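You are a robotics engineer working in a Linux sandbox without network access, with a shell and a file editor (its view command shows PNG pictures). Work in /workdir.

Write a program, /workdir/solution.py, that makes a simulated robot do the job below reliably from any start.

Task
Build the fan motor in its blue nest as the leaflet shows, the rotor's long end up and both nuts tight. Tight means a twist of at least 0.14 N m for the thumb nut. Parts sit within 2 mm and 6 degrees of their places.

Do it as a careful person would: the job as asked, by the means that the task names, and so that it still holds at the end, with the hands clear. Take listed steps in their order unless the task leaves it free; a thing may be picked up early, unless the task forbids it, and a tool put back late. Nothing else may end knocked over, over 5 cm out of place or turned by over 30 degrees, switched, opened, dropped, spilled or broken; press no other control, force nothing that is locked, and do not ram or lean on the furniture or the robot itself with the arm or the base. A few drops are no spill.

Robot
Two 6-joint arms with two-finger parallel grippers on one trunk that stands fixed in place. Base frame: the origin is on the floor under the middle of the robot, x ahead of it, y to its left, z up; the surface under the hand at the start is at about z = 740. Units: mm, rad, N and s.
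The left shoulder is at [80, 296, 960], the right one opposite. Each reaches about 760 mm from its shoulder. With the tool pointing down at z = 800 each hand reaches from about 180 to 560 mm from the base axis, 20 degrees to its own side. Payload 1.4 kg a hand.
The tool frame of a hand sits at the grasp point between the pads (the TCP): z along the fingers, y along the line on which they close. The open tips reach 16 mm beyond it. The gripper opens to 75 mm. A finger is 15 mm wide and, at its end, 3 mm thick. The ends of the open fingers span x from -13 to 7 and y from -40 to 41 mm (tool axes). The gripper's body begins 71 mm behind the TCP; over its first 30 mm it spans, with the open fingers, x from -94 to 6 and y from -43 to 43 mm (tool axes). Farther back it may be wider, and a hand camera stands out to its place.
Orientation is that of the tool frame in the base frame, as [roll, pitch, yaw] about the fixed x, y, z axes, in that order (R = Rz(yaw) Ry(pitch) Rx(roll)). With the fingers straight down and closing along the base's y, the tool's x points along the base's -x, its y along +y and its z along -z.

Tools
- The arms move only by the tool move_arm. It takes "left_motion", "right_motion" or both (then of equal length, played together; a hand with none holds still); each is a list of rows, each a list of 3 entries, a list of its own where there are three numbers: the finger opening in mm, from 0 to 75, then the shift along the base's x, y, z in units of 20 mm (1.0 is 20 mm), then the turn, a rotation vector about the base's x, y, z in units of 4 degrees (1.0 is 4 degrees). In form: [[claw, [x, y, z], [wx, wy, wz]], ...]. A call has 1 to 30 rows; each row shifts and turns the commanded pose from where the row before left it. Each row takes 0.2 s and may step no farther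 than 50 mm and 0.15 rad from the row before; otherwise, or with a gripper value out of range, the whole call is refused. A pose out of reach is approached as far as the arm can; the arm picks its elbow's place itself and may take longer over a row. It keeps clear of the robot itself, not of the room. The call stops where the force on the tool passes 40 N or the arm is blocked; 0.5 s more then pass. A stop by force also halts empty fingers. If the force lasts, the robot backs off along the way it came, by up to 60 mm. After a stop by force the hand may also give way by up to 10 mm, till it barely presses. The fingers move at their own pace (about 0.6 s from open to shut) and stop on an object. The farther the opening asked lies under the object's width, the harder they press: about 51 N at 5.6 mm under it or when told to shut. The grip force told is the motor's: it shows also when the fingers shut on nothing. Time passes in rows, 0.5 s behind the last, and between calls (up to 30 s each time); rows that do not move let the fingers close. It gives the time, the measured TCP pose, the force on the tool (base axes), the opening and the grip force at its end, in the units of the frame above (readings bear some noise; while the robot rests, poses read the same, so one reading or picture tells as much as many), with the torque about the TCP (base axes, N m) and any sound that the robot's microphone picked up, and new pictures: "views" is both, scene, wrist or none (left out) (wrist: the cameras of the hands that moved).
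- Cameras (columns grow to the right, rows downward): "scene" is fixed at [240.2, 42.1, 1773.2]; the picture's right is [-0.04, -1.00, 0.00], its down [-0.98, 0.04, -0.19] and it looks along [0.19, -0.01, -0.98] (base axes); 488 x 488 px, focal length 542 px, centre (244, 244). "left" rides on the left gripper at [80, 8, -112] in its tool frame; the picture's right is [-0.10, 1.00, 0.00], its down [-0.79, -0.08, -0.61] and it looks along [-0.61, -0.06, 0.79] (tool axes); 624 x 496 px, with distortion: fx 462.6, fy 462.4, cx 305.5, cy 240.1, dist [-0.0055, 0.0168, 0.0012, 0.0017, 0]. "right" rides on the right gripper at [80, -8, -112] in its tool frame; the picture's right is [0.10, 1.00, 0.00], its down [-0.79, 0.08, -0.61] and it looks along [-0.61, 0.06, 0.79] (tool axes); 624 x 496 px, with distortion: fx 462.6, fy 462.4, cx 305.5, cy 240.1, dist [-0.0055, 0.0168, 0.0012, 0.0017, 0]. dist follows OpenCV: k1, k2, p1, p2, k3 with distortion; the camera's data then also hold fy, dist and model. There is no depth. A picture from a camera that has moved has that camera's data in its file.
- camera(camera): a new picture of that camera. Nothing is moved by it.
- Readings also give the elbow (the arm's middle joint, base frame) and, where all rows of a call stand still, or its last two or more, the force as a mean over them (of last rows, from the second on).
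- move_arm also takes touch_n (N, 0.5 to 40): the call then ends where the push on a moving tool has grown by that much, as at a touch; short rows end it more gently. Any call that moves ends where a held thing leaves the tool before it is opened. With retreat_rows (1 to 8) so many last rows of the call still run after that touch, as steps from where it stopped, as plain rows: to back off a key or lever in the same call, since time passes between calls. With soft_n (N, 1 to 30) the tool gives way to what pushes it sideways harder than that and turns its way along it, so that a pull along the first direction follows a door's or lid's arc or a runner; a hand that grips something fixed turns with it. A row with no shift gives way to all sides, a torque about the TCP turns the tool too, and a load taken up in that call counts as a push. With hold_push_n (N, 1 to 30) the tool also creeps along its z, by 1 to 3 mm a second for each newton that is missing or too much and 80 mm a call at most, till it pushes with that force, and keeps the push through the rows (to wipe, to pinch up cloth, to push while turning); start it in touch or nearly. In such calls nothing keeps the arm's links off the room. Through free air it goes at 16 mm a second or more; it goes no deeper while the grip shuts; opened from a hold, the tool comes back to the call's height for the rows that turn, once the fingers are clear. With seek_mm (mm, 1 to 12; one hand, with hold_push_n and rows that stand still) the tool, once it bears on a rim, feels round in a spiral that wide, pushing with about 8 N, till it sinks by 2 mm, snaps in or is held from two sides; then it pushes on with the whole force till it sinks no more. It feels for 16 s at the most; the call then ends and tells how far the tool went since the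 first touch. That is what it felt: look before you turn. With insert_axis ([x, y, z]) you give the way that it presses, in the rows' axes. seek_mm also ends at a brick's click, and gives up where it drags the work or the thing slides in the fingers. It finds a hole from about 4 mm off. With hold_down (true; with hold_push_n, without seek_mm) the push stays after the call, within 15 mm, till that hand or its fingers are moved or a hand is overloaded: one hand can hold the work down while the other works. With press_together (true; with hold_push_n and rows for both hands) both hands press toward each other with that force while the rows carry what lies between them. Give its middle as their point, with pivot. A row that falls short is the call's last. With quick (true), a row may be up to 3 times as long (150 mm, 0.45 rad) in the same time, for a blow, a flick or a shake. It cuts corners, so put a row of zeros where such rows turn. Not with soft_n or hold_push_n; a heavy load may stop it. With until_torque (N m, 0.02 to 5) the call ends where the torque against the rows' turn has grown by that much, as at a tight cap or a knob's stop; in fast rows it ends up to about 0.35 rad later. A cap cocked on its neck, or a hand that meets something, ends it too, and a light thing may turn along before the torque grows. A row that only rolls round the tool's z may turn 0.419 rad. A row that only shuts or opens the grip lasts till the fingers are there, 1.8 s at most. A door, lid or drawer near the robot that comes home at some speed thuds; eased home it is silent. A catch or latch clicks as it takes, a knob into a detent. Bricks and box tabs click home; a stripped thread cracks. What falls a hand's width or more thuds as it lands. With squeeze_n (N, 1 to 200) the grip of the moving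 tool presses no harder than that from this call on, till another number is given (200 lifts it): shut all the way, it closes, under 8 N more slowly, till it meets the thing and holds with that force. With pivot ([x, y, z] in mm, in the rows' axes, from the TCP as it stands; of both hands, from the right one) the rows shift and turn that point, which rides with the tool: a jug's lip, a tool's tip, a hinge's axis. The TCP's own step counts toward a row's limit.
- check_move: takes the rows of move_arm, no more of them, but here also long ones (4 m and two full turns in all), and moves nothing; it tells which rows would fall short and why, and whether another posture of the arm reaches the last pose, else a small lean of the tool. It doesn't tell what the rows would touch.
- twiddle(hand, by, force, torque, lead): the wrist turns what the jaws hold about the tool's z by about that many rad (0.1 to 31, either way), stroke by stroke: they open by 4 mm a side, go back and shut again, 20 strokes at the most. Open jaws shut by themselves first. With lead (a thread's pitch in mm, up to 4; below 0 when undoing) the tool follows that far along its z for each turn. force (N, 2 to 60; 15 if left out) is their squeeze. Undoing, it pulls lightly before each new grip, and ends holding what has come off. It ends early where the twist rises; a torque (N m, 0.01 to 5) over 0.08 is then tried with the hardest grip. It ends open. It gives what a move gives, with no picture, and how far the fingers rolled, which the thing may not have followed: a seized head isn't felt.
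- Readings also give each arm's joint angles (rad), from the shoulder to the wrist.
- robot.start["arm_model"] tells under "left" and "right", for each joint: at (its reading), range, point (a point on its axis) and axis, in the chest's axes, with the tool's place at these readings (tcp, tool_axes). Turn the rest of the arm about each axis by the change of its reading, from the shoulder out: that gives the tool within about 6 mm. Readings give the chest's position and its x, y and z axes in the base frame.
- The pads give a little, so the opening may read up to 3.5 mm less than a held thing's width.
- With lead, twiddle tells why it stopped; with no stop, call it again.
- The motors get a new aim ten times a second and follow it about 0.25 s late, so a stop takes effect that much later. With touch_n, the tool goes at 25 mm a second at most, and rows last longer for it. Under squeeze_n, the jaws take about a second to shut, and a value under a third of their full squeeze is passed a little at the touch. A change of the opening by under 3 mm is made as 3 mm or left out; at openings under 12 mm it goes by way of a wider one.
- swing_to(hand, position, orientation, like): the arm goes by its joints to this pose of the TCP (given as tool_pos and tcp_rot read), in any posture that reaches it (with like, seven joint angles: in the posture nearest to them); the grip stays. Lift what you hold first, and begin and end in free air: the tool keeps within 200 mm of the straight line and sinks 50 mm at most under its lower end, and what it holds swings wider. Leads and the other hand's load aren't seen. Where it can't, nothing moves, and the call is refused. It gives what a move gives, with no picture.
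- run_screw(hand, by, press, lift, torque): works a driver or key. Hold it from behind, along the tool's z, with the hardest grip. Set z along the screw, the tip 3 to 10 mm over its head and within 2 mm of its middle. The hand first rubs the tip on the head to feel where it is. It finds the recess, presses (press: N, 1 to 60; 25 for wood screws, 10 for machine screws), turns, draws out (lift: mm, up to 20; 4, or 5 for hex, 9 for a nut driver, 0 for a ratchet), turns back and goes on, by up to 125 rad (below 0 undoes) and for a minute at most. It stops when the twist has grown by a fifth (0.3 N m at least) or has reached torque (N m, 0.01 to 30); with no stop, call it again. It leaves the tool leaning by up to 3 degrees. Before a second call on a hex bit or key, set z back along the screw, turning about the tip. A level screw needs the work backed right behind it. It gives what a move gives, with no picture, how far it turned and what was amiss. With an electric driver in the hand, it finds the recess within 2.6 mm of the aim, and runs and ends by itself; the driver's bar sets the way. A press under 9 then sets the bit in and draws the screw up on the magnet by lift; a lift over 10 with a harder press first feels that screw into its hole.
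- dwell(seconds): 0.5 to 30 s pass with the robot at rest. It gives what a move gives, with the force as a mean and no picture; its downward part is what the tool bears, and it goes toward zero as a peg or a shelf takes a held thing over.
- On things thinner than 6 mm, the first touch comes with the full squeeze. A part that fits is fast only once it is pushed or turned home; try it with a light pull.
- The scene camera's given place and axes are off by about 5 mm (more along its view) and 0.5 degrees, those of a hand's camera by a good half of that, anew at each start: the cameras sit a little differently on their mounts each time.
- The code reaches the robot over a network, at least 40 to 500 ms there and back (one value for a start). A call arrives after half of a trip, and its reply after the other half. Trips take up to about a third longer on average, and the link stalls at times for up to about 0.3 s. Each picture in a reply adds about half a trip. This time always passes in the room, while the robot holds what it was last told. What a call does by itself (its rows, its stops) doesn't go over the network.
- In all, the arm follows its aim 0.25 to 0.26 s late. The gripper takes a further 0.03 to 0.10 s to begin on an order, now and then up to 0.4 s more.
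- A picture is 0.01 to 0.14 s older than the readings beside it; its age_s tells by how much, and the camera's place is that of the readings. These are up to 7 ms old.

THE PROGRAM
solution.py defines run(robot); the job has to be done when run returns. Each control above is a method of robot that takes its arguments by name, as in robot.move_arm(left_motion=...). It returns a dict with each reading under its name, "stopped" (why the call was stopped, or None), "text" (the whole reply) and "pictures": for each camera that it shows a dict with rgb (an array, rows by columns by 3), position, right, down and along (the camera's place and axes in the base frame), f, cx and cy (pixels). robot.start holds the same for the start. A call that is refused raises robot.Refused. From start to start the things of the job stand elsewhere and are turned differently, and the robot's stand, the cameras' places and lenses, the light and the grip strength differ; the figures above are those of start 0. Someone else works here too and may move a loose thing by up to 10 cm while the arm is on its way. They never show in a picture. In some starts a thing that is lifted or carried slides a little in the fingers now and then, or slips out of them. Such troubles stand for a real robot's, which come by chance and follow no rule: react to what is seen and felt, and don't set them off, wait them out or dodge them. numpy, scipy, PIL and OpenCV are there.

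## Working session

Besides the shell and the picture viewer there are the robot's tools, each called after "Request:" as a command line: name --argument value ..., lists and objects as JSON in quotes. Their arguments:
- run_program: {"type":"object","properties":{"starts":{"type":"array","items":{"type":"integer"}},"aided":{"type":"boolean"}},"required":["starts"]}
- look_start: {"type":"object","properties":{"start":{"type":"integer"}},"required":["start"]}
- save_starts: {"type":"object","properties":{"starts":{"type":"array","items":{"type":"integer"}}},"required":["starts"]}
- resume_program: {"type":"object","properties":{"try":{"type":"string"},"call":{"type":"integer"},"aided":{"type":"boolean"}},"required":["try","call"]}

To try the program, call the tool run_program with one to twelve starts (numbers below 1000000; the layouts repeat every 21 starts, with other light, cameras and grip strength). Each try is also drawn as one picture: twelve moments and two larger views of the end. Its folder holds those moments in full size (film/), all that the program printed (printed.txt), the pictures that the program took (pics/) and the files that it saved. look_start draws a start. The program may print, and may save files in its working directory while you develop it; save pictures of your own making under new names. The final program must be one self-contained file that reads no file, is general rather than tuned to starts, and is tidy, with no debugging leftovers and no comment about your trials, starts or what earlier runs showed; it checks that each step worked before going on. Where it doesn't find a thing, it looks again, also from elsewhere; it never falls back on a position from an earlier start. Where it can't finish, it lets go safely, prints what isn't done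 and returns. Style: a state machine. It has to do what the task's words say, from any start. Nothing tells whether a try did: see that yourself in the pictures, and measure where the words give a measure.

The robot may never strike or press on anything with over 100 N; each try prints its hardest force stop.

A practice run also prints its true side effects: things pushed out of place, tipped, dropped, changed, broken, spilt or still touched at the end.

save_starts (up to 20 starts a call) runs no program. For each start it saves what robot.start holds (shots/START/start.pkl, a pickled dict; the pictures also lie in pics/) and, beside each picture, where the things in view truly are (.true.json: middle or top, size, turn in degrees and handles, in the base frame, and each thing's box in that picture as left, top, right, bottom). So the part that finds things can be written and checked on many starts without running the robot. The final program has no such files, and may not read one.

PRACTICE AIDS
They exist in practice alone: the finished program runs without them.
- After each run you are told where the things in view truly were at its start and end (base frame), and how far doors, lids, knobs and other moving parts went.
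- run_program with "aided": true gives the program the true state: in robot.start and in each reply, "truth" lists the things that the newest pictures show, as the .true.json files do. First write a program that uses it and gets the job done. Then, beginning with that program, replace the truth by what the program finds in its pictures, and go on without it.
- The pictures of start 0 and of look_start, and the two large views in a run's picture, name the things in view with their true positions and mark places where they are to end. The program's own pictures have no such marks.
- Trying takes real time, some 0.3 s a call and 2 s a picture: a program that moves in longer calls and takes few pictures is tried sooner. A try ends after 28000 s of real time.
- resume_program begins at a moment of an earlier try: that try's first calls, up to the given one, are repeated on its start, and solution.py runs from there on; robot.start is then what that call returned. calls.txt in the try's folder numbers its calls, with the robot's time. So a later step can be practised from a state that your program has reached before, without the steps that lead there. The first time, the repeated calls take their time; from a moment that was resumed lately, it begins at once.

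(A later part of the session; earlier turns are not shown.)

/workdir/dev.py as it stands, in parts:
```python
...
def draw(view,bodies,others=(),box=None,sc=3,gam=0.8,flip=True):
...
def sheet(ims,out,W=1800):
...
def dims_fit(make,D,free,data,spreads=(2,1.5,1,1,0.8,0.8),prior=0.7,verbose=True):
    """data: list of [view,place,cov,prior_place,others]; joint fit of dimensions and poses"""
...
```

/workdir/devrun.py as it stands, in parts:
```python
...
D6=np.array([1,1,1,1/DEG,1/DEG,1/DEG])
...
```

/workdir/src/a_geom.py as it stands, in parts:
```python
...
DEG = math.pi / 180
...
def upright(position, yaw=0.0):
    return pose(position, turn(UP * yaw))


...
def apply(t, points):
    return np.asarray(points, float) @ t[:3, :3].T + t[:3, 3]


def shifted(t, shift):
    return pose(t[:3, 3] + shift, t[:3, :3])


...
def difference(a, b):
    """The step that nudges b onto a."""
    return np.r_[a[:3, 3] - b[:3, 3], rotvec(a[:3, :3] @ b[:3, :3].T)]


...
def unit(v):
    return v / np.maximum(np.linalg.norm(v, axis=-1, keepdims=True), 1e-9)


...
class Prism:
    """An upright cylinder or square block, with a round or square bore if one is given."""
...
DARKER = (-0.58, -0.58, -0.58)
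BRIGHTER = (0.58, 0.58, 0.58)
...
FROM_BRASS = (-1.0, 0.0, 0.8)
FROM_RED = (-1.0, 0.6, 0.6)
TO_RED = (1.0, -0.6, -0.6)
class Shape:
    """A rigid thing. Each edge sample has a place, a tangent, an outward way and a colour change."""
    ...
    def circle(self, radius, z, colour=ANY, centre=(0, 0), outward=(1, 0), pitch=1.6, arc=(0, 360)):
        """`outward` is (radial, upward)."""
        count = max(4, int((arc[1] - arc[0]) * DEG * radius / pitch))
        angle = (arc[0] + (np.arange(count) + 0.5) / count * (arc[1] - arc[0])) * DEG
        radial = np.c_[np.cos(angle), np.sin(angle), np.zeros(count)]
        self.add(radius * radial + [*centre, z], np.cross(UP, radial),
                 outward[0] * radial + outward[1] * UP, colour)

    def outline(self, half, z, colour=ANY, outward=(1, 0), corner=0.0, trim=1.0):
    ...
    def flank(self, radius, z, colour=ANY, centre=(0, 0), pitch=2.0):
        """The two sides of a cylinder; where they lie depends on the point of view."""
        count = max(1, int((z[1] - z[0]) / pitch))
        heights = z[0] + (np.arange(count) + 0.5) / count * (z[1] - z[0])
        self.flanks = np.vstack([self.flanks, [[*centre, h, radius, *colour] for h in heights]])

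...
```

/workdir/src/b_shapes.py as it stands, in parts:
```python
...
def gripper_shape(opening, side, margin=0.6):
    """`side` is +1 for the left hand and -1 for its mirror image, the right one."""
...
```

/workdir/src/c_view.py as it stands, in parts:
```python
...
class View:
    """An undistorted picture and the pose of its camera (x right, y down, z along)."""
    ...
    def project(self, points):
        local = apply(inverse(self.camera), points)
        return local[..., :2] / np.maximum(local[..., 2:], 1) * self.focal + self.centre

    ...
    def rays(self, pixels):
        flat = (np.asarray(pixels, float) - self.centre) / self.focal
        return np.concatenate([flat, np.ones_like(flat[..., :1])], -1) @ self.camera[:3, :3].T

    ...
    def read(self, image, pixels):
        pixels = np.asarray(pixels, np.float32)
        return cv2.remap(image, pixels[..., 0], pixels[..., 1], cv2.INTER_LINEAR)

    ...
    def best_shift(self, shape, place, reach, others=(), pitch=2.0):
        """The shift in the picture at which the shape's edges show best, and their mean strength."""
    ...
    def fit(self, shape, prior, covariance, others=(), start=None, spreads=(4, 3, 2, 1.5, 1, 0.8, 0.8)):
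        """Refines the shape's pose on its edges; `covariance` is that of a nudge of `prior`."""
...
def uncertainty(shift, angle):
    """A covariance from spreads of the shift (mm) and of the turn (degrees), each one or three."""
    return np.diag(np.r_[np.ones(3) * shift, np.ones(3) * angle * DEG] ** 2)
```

Request:
run_program --starts '[0]' --aided true

```text
start 0: the program ran to its end; ended at 105 s after 50 calls; force stops 0; side effects: none; picture: runs/007_start0/film.png
truly, at the start (base frame, mm): ball bearing middle [375.0, 290.0, 743.0], turned 59.0 degrees; ball bearing middle [471.0, 242.0, 743.0], turned 153.0 degrees; wound stator middle [564.0, 305.0, 758.0], turned -24.0 degrees; rotor middle [667.0, 159.0, 786.0], turned -28.0 degrees; front motor bracket middle [454.0, -231.0, 752.0], turned 71.0 degrees; thumb nut middle [640.0, 85.0, 746.0], turned -143.0 degrees; thumb nut middle [513.0, -36.0, 746.0], turned 20.0 degrees; rear motor bracket middle [535.0, 90.0, 783.0], turned -90.0 degrees
truly, at the end (base frame, mm): ball bearing middle [375.0, 290.0, 743.0], turned 59.0 degrees; ball bearing middle [471.0, 242.0, 743.0], turned 153.0 degrees; wound stator middle [564.0, 305.0, 758.0], turned -24.0 degrees; rotor middle [667.0, 159.0, 786.0], turned -28.0 degrees; front motor bracket middle [454.0, -231.0, 752.0], turned 71.0 degrees; thumb nut middle [640.0, 85.0, 746.0], turned -143.0 degrees; thumb nut middle [513.0, -36.0, 746.0], turned 20.0 degrees; rear motor bracket middle [535.0, 90.0, 783.0], turned -90.0 degrees; motor leaflet middle [810.0, 169.0, 873.0], turned -88.0 degrees
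True True
cal left 0.92 678 [  8.04 -11.81   4.33  -2.34  -2.58   0.42] miss [ 3.3   1.25 -0.13]
cal left 0.95 652 [-0.65  0.74  2.44  0.16 -0.14  0.31] miss [-1.51  0.58 -2.43]
cal left 0.93 634 [ 0.57  1.23  0.73  0.34 -0.36 -0.21] miss [-2.25 -3.88  1.29]
cal left 0.95 652 [-2.33  1.18 -1.5   0.13  0.34  0.23] miss [-0.09  3.34  0.45]
cal left 0.92 597 [-0.2  -0.8  -0.2  -0.05  0.11 -0.2 ] miss [-0.29  1.12 -1.63]
cal left 0.91 654 [-0.79 -0.61  0.37 -0.   -0.   -0.02] miss [ 0.4  -0.38  0.52]
ball bearing [[0.8, -0.2, -0.2], [-0.6, 1.9, -0.9], [-1.2, -1.5, -1.7], [-1.9, 1.4, -2.7], [-0.2, 0.6, 0.4]] [-4.61  3.63 -1.45  4.27 -4.07 -1.78]
ball bearing [[3.0, 1.0, 2.9], [0.4, 0.9, -0.0], [-1.2, -3.0, -0.3], [-1.4, 2.8, -4.7], [-0.3, 0.6, 0.7]] [-1.38  4.37 -2.6   2.16  1.6   0.44]
wound stator [[0.8, -0.8, -3.1], [-0.0, 0.4, -0.9], [-0.4, -4.4, 1.7], [-0.2, 3.1, -0.1], [-0.1, -0.8, 0.1]] [-1.48  1.24  1.52  1.78 -1.22  0.58]
rotor [[-2.0, 0.6, 5.8], [0.1, -0.6, -13.3], [-1.9, -2.6, -8.3], [-0.6, 4.3, -8.7], [0.7, -4.5, 2.6]] [ -1.56   8.96 -16.79  11.82  -0.85  -0.28]
cal right 0.93 596 [ 2.97  7.7   5.32  0.9  -0.88  1.13] miss [ 3.39 -6.05  0.28]
cal right 0.93 475 [ 0.47  1.3   0.78  0.12 -0.35 -0.11] miss [-3.18  1.3  -2.6 ]
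cal right 0.91 458 [ 0.14 -0.37  1.27  0.23 -0.07 -0.1 ] miss [ 3.03 -1.1  -0.36]
cal right 0.94 684 [ 0.7   1.12  3.69  0.33 -0.22  0.01] miss [-2.48  3.03 -1.65]
cal right 0.9 267 [-0.44 -0.17 -1.74 -0.05 -0.12  0.06] miss [-0.77 -0.66  0.71]
cal right 0.92 482 [-0.79  0.46  0.06  0.07  0.02  0.09] miss [0.77 0.5  0.31]
front motor bracket [[1.2, 0.6, 2.0], [-1.0, 1.8, -1.4], [-0.0, -3.7, -0.7], [-2.9, 1.9, -5.4], [-1.9, -0.1, -0.7]] [ 2.59 -0.87  3.82 -3.92  1.88  0.91]
thumb nut [[3.2, -0.8, 4.3], [6.5, 4.2, -4.6], [3.1, -1.5, -6.6], [-1.2, 1.9, -6.4], [1.9, 1.7, 0.1]] [  0.59   5.09 -10.87   4.5   -0.59   2.93]
```

```bash
cd /workdir && cat > an13.py <<'E'
exec(open('dev.py').read())
shots=pickle.load(open('runs/007_start0/shots.pkl','rb'))
def tplace(t): return upright([*t['centre'][:2],t['foot_top_z'][0]],t['yaw']*DEG)
def crop(s,sc=3):
    v=View(s['pic']);v.camera=s['tool']@s['mount'];p=tplace(s['t']);z=np.array(s['t']['size'])
    P=apply(p,np.array(list(itertools.product((-.5,.5),(-.5,.5),(0,1))))*z);px=v.project(P)
    box=[*np.maximum(px.min(0)-6,0).astype(int),*np.minimum(px.max(0)+6,v.size).astype(int)]
    return draw(v,[],box=box,sc=sc)
if __name__=='__main__':
    sheet([crop(s,4) for s in shots if s['name'] in('ball bearing','thumb nut')],'tmp/a.png')
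    sheet([crop(s,2.2) for s in shots if s['name'] not in('ball bearing','thumb nut')],'tmp/b.png',W=2000)
E
python an13.py
```

```text
(no output)
```

View /workdir/tmp/a.png

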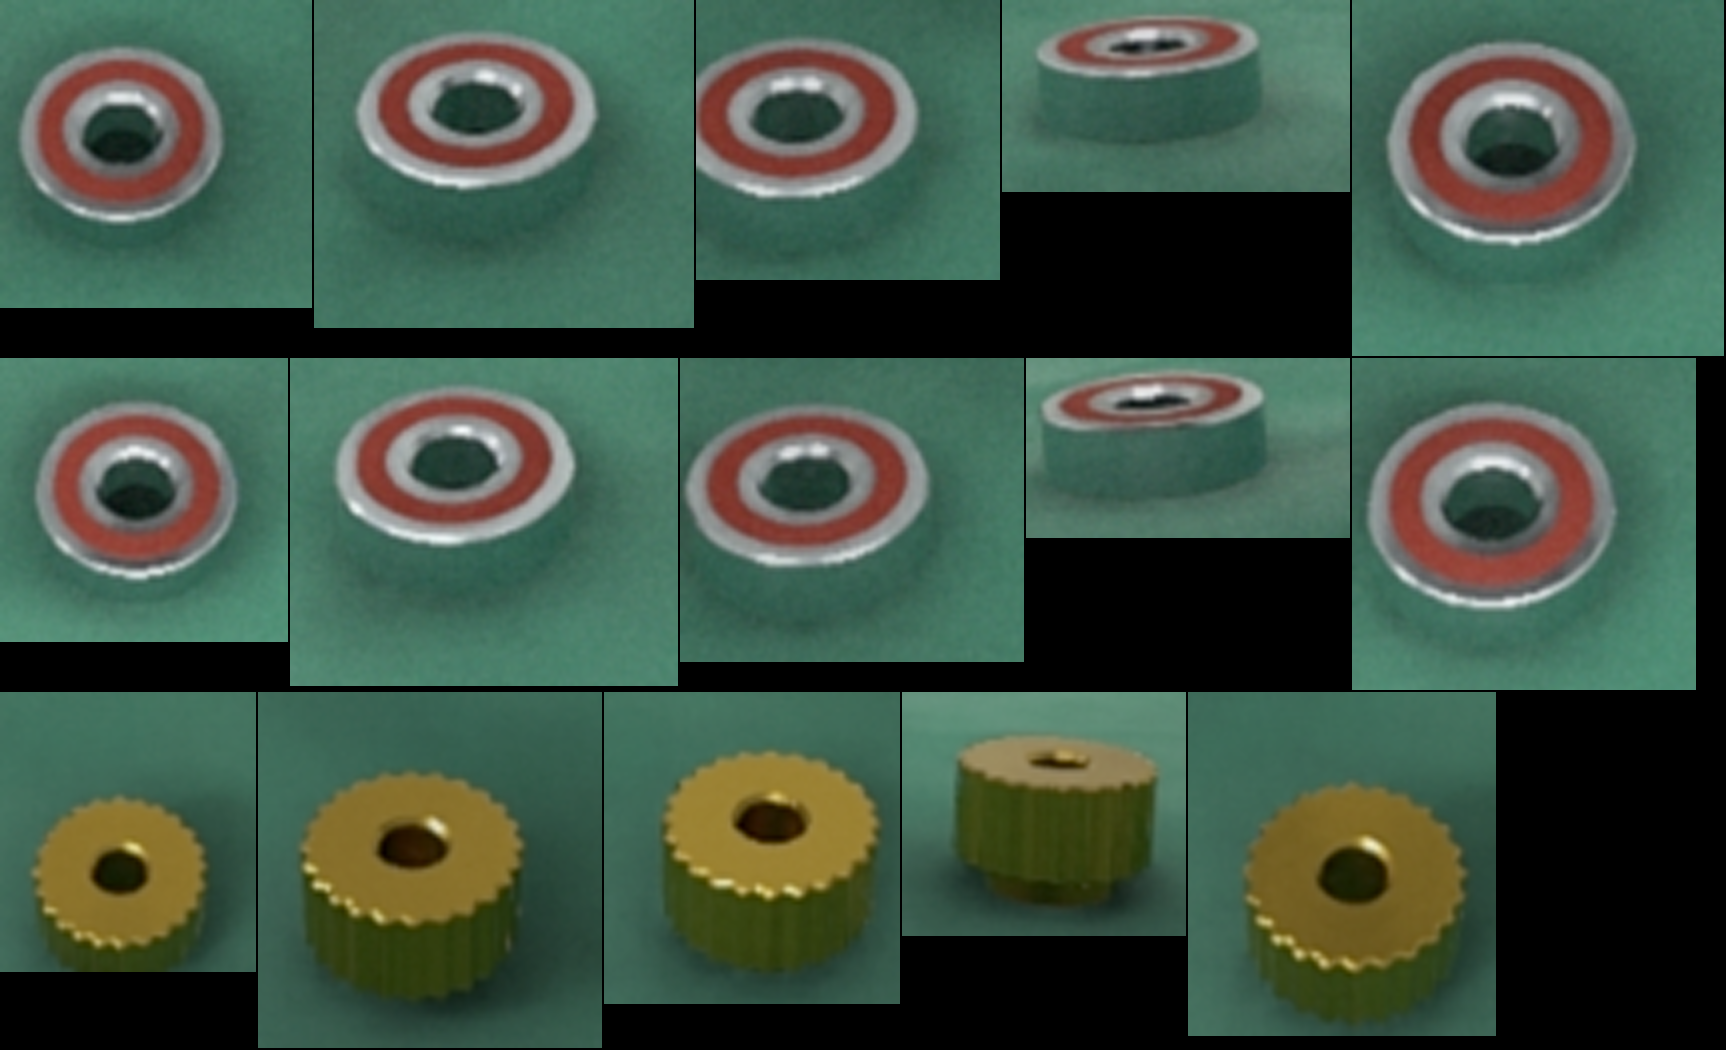

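View /workdir/tmp/b.png

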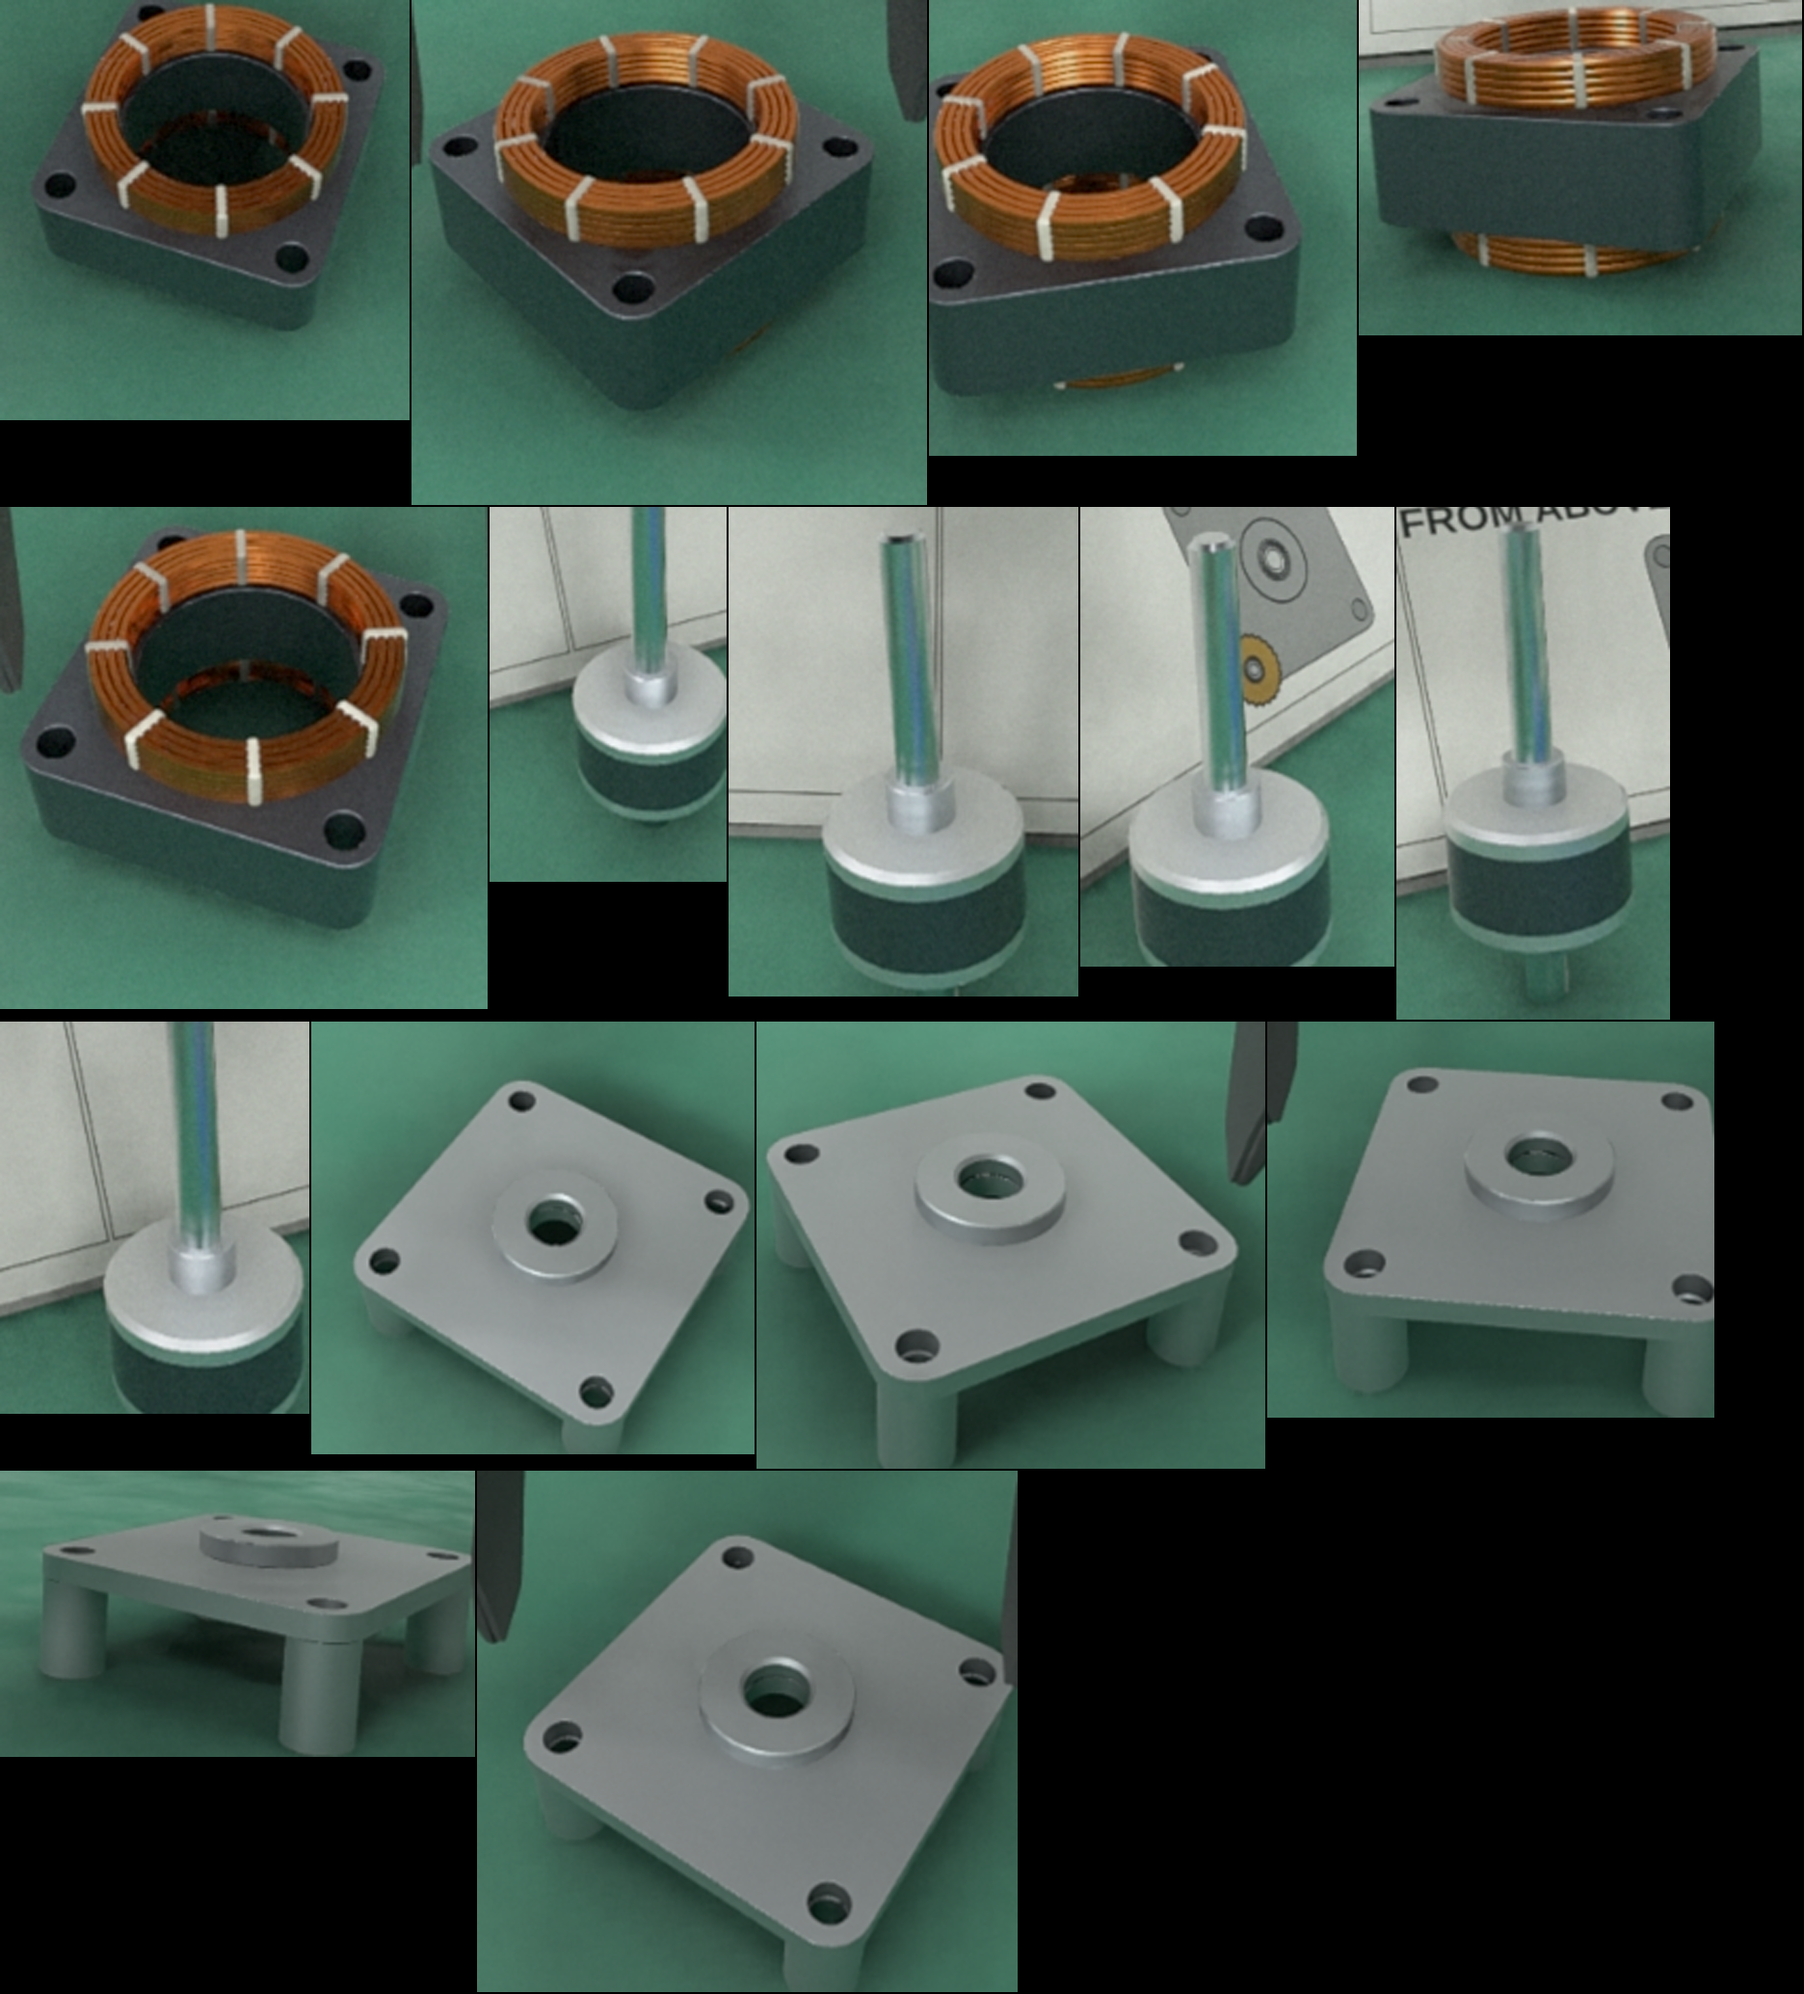

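```bash
cd /workdir && cat > parts_dev.py <<'E'
FROM_COPPER=(-1.0,0.2,0.6);TO_COPPER=(1.0,-0.2,-0.6)
DB=dict(r=10.8,zr=6.7,rf=11,so=9.2,si=6.2,b=4.3,zb=6.3,z0=0.3)
def bearing_make(D):
    s=Shape([Prism(10.6,(0,6.4),bore=4.6)])
    s.circle(D['r'],D['zr'],pitch=1.3);s.circle(D['rf'],D['z0'],outward=(.3,-1),pitch=1.3);s.flank(D['rf'],(1,6),pitch=1)
    s.circle(D['so'],7,FROM_RED,pitch=1.3);s.circle(D['si'],7,TO_RED,pitch=1.3);s.circle(D['b'],D['zb'],DARKER,outward=(-1,0),pitch=1.3)
    return s
DN=dict(r=8.75,rf=8.9,zk=3,b=2.8,rc=5.5,zb=11.7)
def nut_make(D):
    s=Shape([Prism(8.5,(3.2,11.4),bore=3),Prism(5.2,(0,3))])
    s.circle(D['r'],12,FROM_BRASS,pitch=1.2);s.circle(D['r'],D['zk'],FROM_BRASS,outward=(.3,-1),pitch=1.2);s.flank(D['rf'],(4,11),FROM_BRASS,pitch=1)
    s.circle(D['b'],D['zb'],DARKER,outward=(-1,0),pitch=1);s.circle(D['rc'],0,FROM_BRASS,outward=(.3,-1),pitch=1.2)
    return s
DS=dict(h=29,zt=28,zb=8,c=5,ro=26,ri=19.5,zr=36,ro2=26,bore=18.5,hr=3,p=23.35)
def stator_make(D):
    s=Shape([Prism((28.6,24),(8.2,27.8),square=True,bore=18.5),Prism((24,28.6),(8.2,27.8),square=True,bore=18.5),Prism(24.2,(0,35.4),bore=19.8)])
    for sx,sy in itertools.product((1,-1),repeat=2):
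        c=np.array([sx,sy]);s.solids.append(Prism(4.6,(8.2,27.8),24*c))
        s.circle(D['hr'],D['zt'],DARKER,c*D['p'],(-1,0),pitch=1.5)
    s.outline(D['h'],D['zt'],corner=D['c']);s.outline(D['h'],D['zb'],outward=(.3,-1),corner=D['c'])
    for sx,sy in itertools.product((1,-1),repeat=2):
        s.flank(D['c'],(10,26),centre=np.array([sx,sy])*(D['h']-D['c']))
    s.circle(D['ro'],D['zr'],FROM_COPPER,pitch=2.5);s.circle(D['ri'],D['zr'],FROM_COPPER,outward=(-1,0),pitch=2.5)
    s.circle(D['ro2'],D['zt']+.1,FROM_COPPER,outward=(.3,-1),pitch=2.5);s.flank(D['ro2'],(29,35),FROM_COPPER)
    s.circle(D['bore'],D['zt'],DARKER,outward=(-1,0),pitch=2.5)
    return s
DR=dict(r=17.5,rt=17.3,zt=43,z1=41,z2=22,z3=19,rc=5.5,zc=51,rs=4,top=92.5,rtop=3.6)
def rotor_make(D):
    s=Shape([Prism(17.1,(D['z3']+.4,D['zt']-.3)),Prism(5.1,(12,D['zc']-.3)),Prism(3.7,(0,92))])
    s.circle(D['rt'],D['zt'],DARKER);s.circle(D['r'],D['z1'],DARKER,outward=(.3,-1));s.circle(D['r'],D['z2'],BRIGHTER,outward=(.3,-1));s.circle(D['r'],D['z3'],outward=(.3,-1))
    s.flank(D['r'],(23,39),BRIGHTER);s.circle(D['rc'],D['zc']);s.flank(D['rc'],(45,50));s.flank(D['rs'],(53,91));s.flank(D['rs'],(1,10))
    s.circle(D['rtop'],D['top'],pitch=1)
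    return s
DF=dict(h=29,zt=21,zb=17,c=5,rb=10,zB=24,ch=5,hr=3,p=23.35,lr=5,pl=23.35,z0=0.2)
def front_make(D):
    s=Shape([Prism((28.6,24),(D['zb']+.2,D['zt']-.2),square=True),Prism((24,28.6),(D['zb']+.2,D['zt']-.2),square=True),Prism(9.6,(20,23.7),bore=5.2),Prism(14,(14,18))])
    for sx,sy in itertools.product((1,-1),repeat=2):
        c=np.array([sx,sy]);s.solids+=[Prism(4.6,(D['zb'],D['zt']-.2),24*c),Prism(4.7,(0,D['zb']),23.35*c)]
        s.circle(D['hr'],D['zt'],DARKER,c*D['p'],(-1,0),pitch=1.5)
        s.flank(D['lr'],(1,15),centre=c*D['pl']);s.circle(D['lr'],D['z0'],centre=c*D['pl'],outward=(.3,-1))
    s.outline(D['h'],D['zt'],corner=D['c']);s.outline(D['h'],D['zb'],outward=(.3,-1),corner=D['c'])
    s.circle(D['rb'],D['zB']);s.circle(D['ch'],D['zB'],DARKER,outward=(-1,0));s.circle(D['rb'],D['zt']+.1,outward=(.3,-1))
    return s
MAKE={'ball bearing':(bearing_make,DB),'thumb nut':(nut_make,DN),'wound stator':(stator_make,DS),'rotor':(rotor_make,DR),'front motor bracket':(front_make,DF)}
E
cat > an14.py <<'E'
__name__='x';exec(open('an13.py').read());exec(open('parts_dev.py').read())
out={}
for name in sys.argv[1:] or MAKE:
    make,D=MAKE[name];S=make(D);data=[]
    for s in shots:
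        if s['name']!=name: continue
        v=View(s['pic']);v.camera=s['tool']@s['mount'];p=tplace(s['t']);G=[(gripper_shape(s['op'],s['side']),s['tool'])]
        sh,sc=v.best_shift(S,p,30,G,pitch=1.5);c=p[:3,3]+[0,0,s['t']['size'][2]/2]
        s0=shifted(p,(unit(v.rays(v.project(c)+sh))-unit(v.rays(v.project(c))))*np.linalg.norm(c-v.eye))
        cov=uncertainty([3,3,1.5],[.4,.4,2]);ft=v.fit(S,p,cov,G,start=s0,spreads=(5,4,3,3,2,2,1.5,1))
        data.append([v,ft.place,cov,p,G])
    fixed={'ball bearing':['rf'],'thumb nut':['rf'],'wound stator':['h'],'rotor':['r'],'front motor bracket':['h']}[name]
    print(name);D=dims_fit(make,D,[k for k in D if k not in fixed],data,spreads=(3,2,2,1.5,1.5,1,1,.8,.8))
    S=make(D)
    for d in data:
        ft=d[0].fit(S,d[1],d[2],d[4],spreads=(.8,));print('  ',round(ft.agreement,2),ft.count,difference(d[1],d[3])*D6)
    sheet([draw(d[0],[(S,d[1])],d[4],sc=4 if name in('ball bearing','thumb nut') else 2.5) for d in data],'tmp/fit_%s.png'%name.split()[-1],W=2000)
E
python an14.py
```

```text
ball bearing
r=11.15(0.02)  zr=6.56(0.02)  so=9.12(0.02)  si=6.24(0.02)  b=3.98(0.02)  zb=6.29(0.03)  z0=-0.17(0.04)
   0.95 186 [ 0.39  3.53  0.09 -0.01 -0.13  0.  ]
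   0.87 186 [ 1.48  2.73  0.28  0.1  -0.2   0.  ]
   0.85 186 [ 1.64  3.45 -0.23  0.04 -0.27  0.  ]
   0.91 186 [ 3.96  2.26  0.1   0.13 -0.39  0.  ]
   0.9 186 [ 1.11  2.25  0.25  0.05 -0.2   0.  ]
   0.95 186 [-0.6   0.97 -0.27  0.03 -0.1   0.  ]
   0.89 186 [ 1.5   2.87  0.77  0.13 -0.39 -0.  ]
   0.87 186 [ 1.66  2.91 -0.28 -0.03 -0.33 -0.  ]
   0.94 187 [ 3.11  3.16  0.46 -0.04 -0.17 -0.  ]
   0.88 185 [-0.39  3.16  0.43 -0.01 -0.13 -0.  ]
thumb nut
r=9.04(0.02)  zk=3.81(0.05)  b=2.78(0.03)  rc=5.51(0.07)  zb=11.87(0.04)
   0.96 105 [-5.93 -3.36 -4.13 -0.   -0.17  0.  ]
   0.96 108 [-3.21 -4.03  0.13  0.02 -0.05 -0.  ]
   0.98 110 [-4.09 -2.79 -0.22 -0.18 -0.18  0.  ]
   0.93 123 [-2.84 -3.29 -0.67  0.08 -0.21  0.  ]
   0.94 105 [-3.64 -4.16 -0.95  0.03 -0.17  0.  ]
wound stator
zt=30.51(0.32)  zb=10.42(0.32)  c=5.68(0.07)  ro=25.57(0.02)  ri=19.51(0.02)  zr=38.32(0.32)  ro2=25.24(0.02)  bore=17.89(0.03)  hr=2.90(0.02)  p=23.53(0.02)
   0.86 396 [ 8.77 -0.9   2.01  0.37 -0.18 -0.83]
   0.9 365 [ 2.27  4.32 -0.24  0.25 -0.08 -0.07]
   0.87 357 [ 1.77  3.93 -1.05  0.61 -0.03 -0.47]
   0.77 340 [ 3.15  3.28 -1.14  0.49 -0.04 -0.46]
   0.84 393 [ 4.24  2.18  0.48  0.58 -0.12 -0.44]
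rotor
rt=17.83(0.03)  zt=44.36(0.31)  z1=41.04(0.32)  z2=24.03(0.33)  z3=21.01(0.33)  rc=6.09(0.03)  zc=52.91(0.31)  rs=3.59(0.02)  top=93.99(0.30)  rtop=3.50(0.04)
   0.7 273 [ 14.67 -11.27   1.97   0.69  -0.59   0.01]
   0.64 253 [ 3.37 -0.44 -0.89  0.27  0.1  -0.  ]
   0.76 221 [ 3.9  -2.1  -2.46  0.   -0.06 -0.  ]
   0.61 279 [ 2.41  1.65 -0.24  0.53 -0.07 -0.02]
   0.8 222 [11.94 -8.39  1.81  0.6  -0.61  0.01]
front motor bracket
zt=19.64(0.31)  zb=15.70(0.31)  c=6.27(0.07)  rb=11.84(0.02)  zB=23.18(0.31)  ch=5.03(0.03)  hr=2.83(0.01)  p=23.13(0.02)  lr=5.47(0.01)  pl=23.16(0.02)  z0=-0.42(0.31)
   0.86 339 [-6.26 -5.42  0.16 -0.32  0.36  0.58]
   0.89 340 [-5.33 -4.47  0.13 -0.5   0.51  0.42]
   0.88 308 [-5.19 -4.18  0.12 -0.51  0.54  0.47]
   0.91 335 [-5.44 -5.02 -0.3  -0.56  0.56  0.24]
   0.8 331 [-5.92 -5.08  0.01 -0.34  0.41  0.56]
```

```bash
cd /workdir && python - <<'E'
exec(open('dev.py').read())
ims=[cv2.imread(f'tmp/fit_{n}.png') for n in ('rotor','stator')]
sheet(ims,'tmp/a.png',W=10)
E
```

```text
(no output)
```

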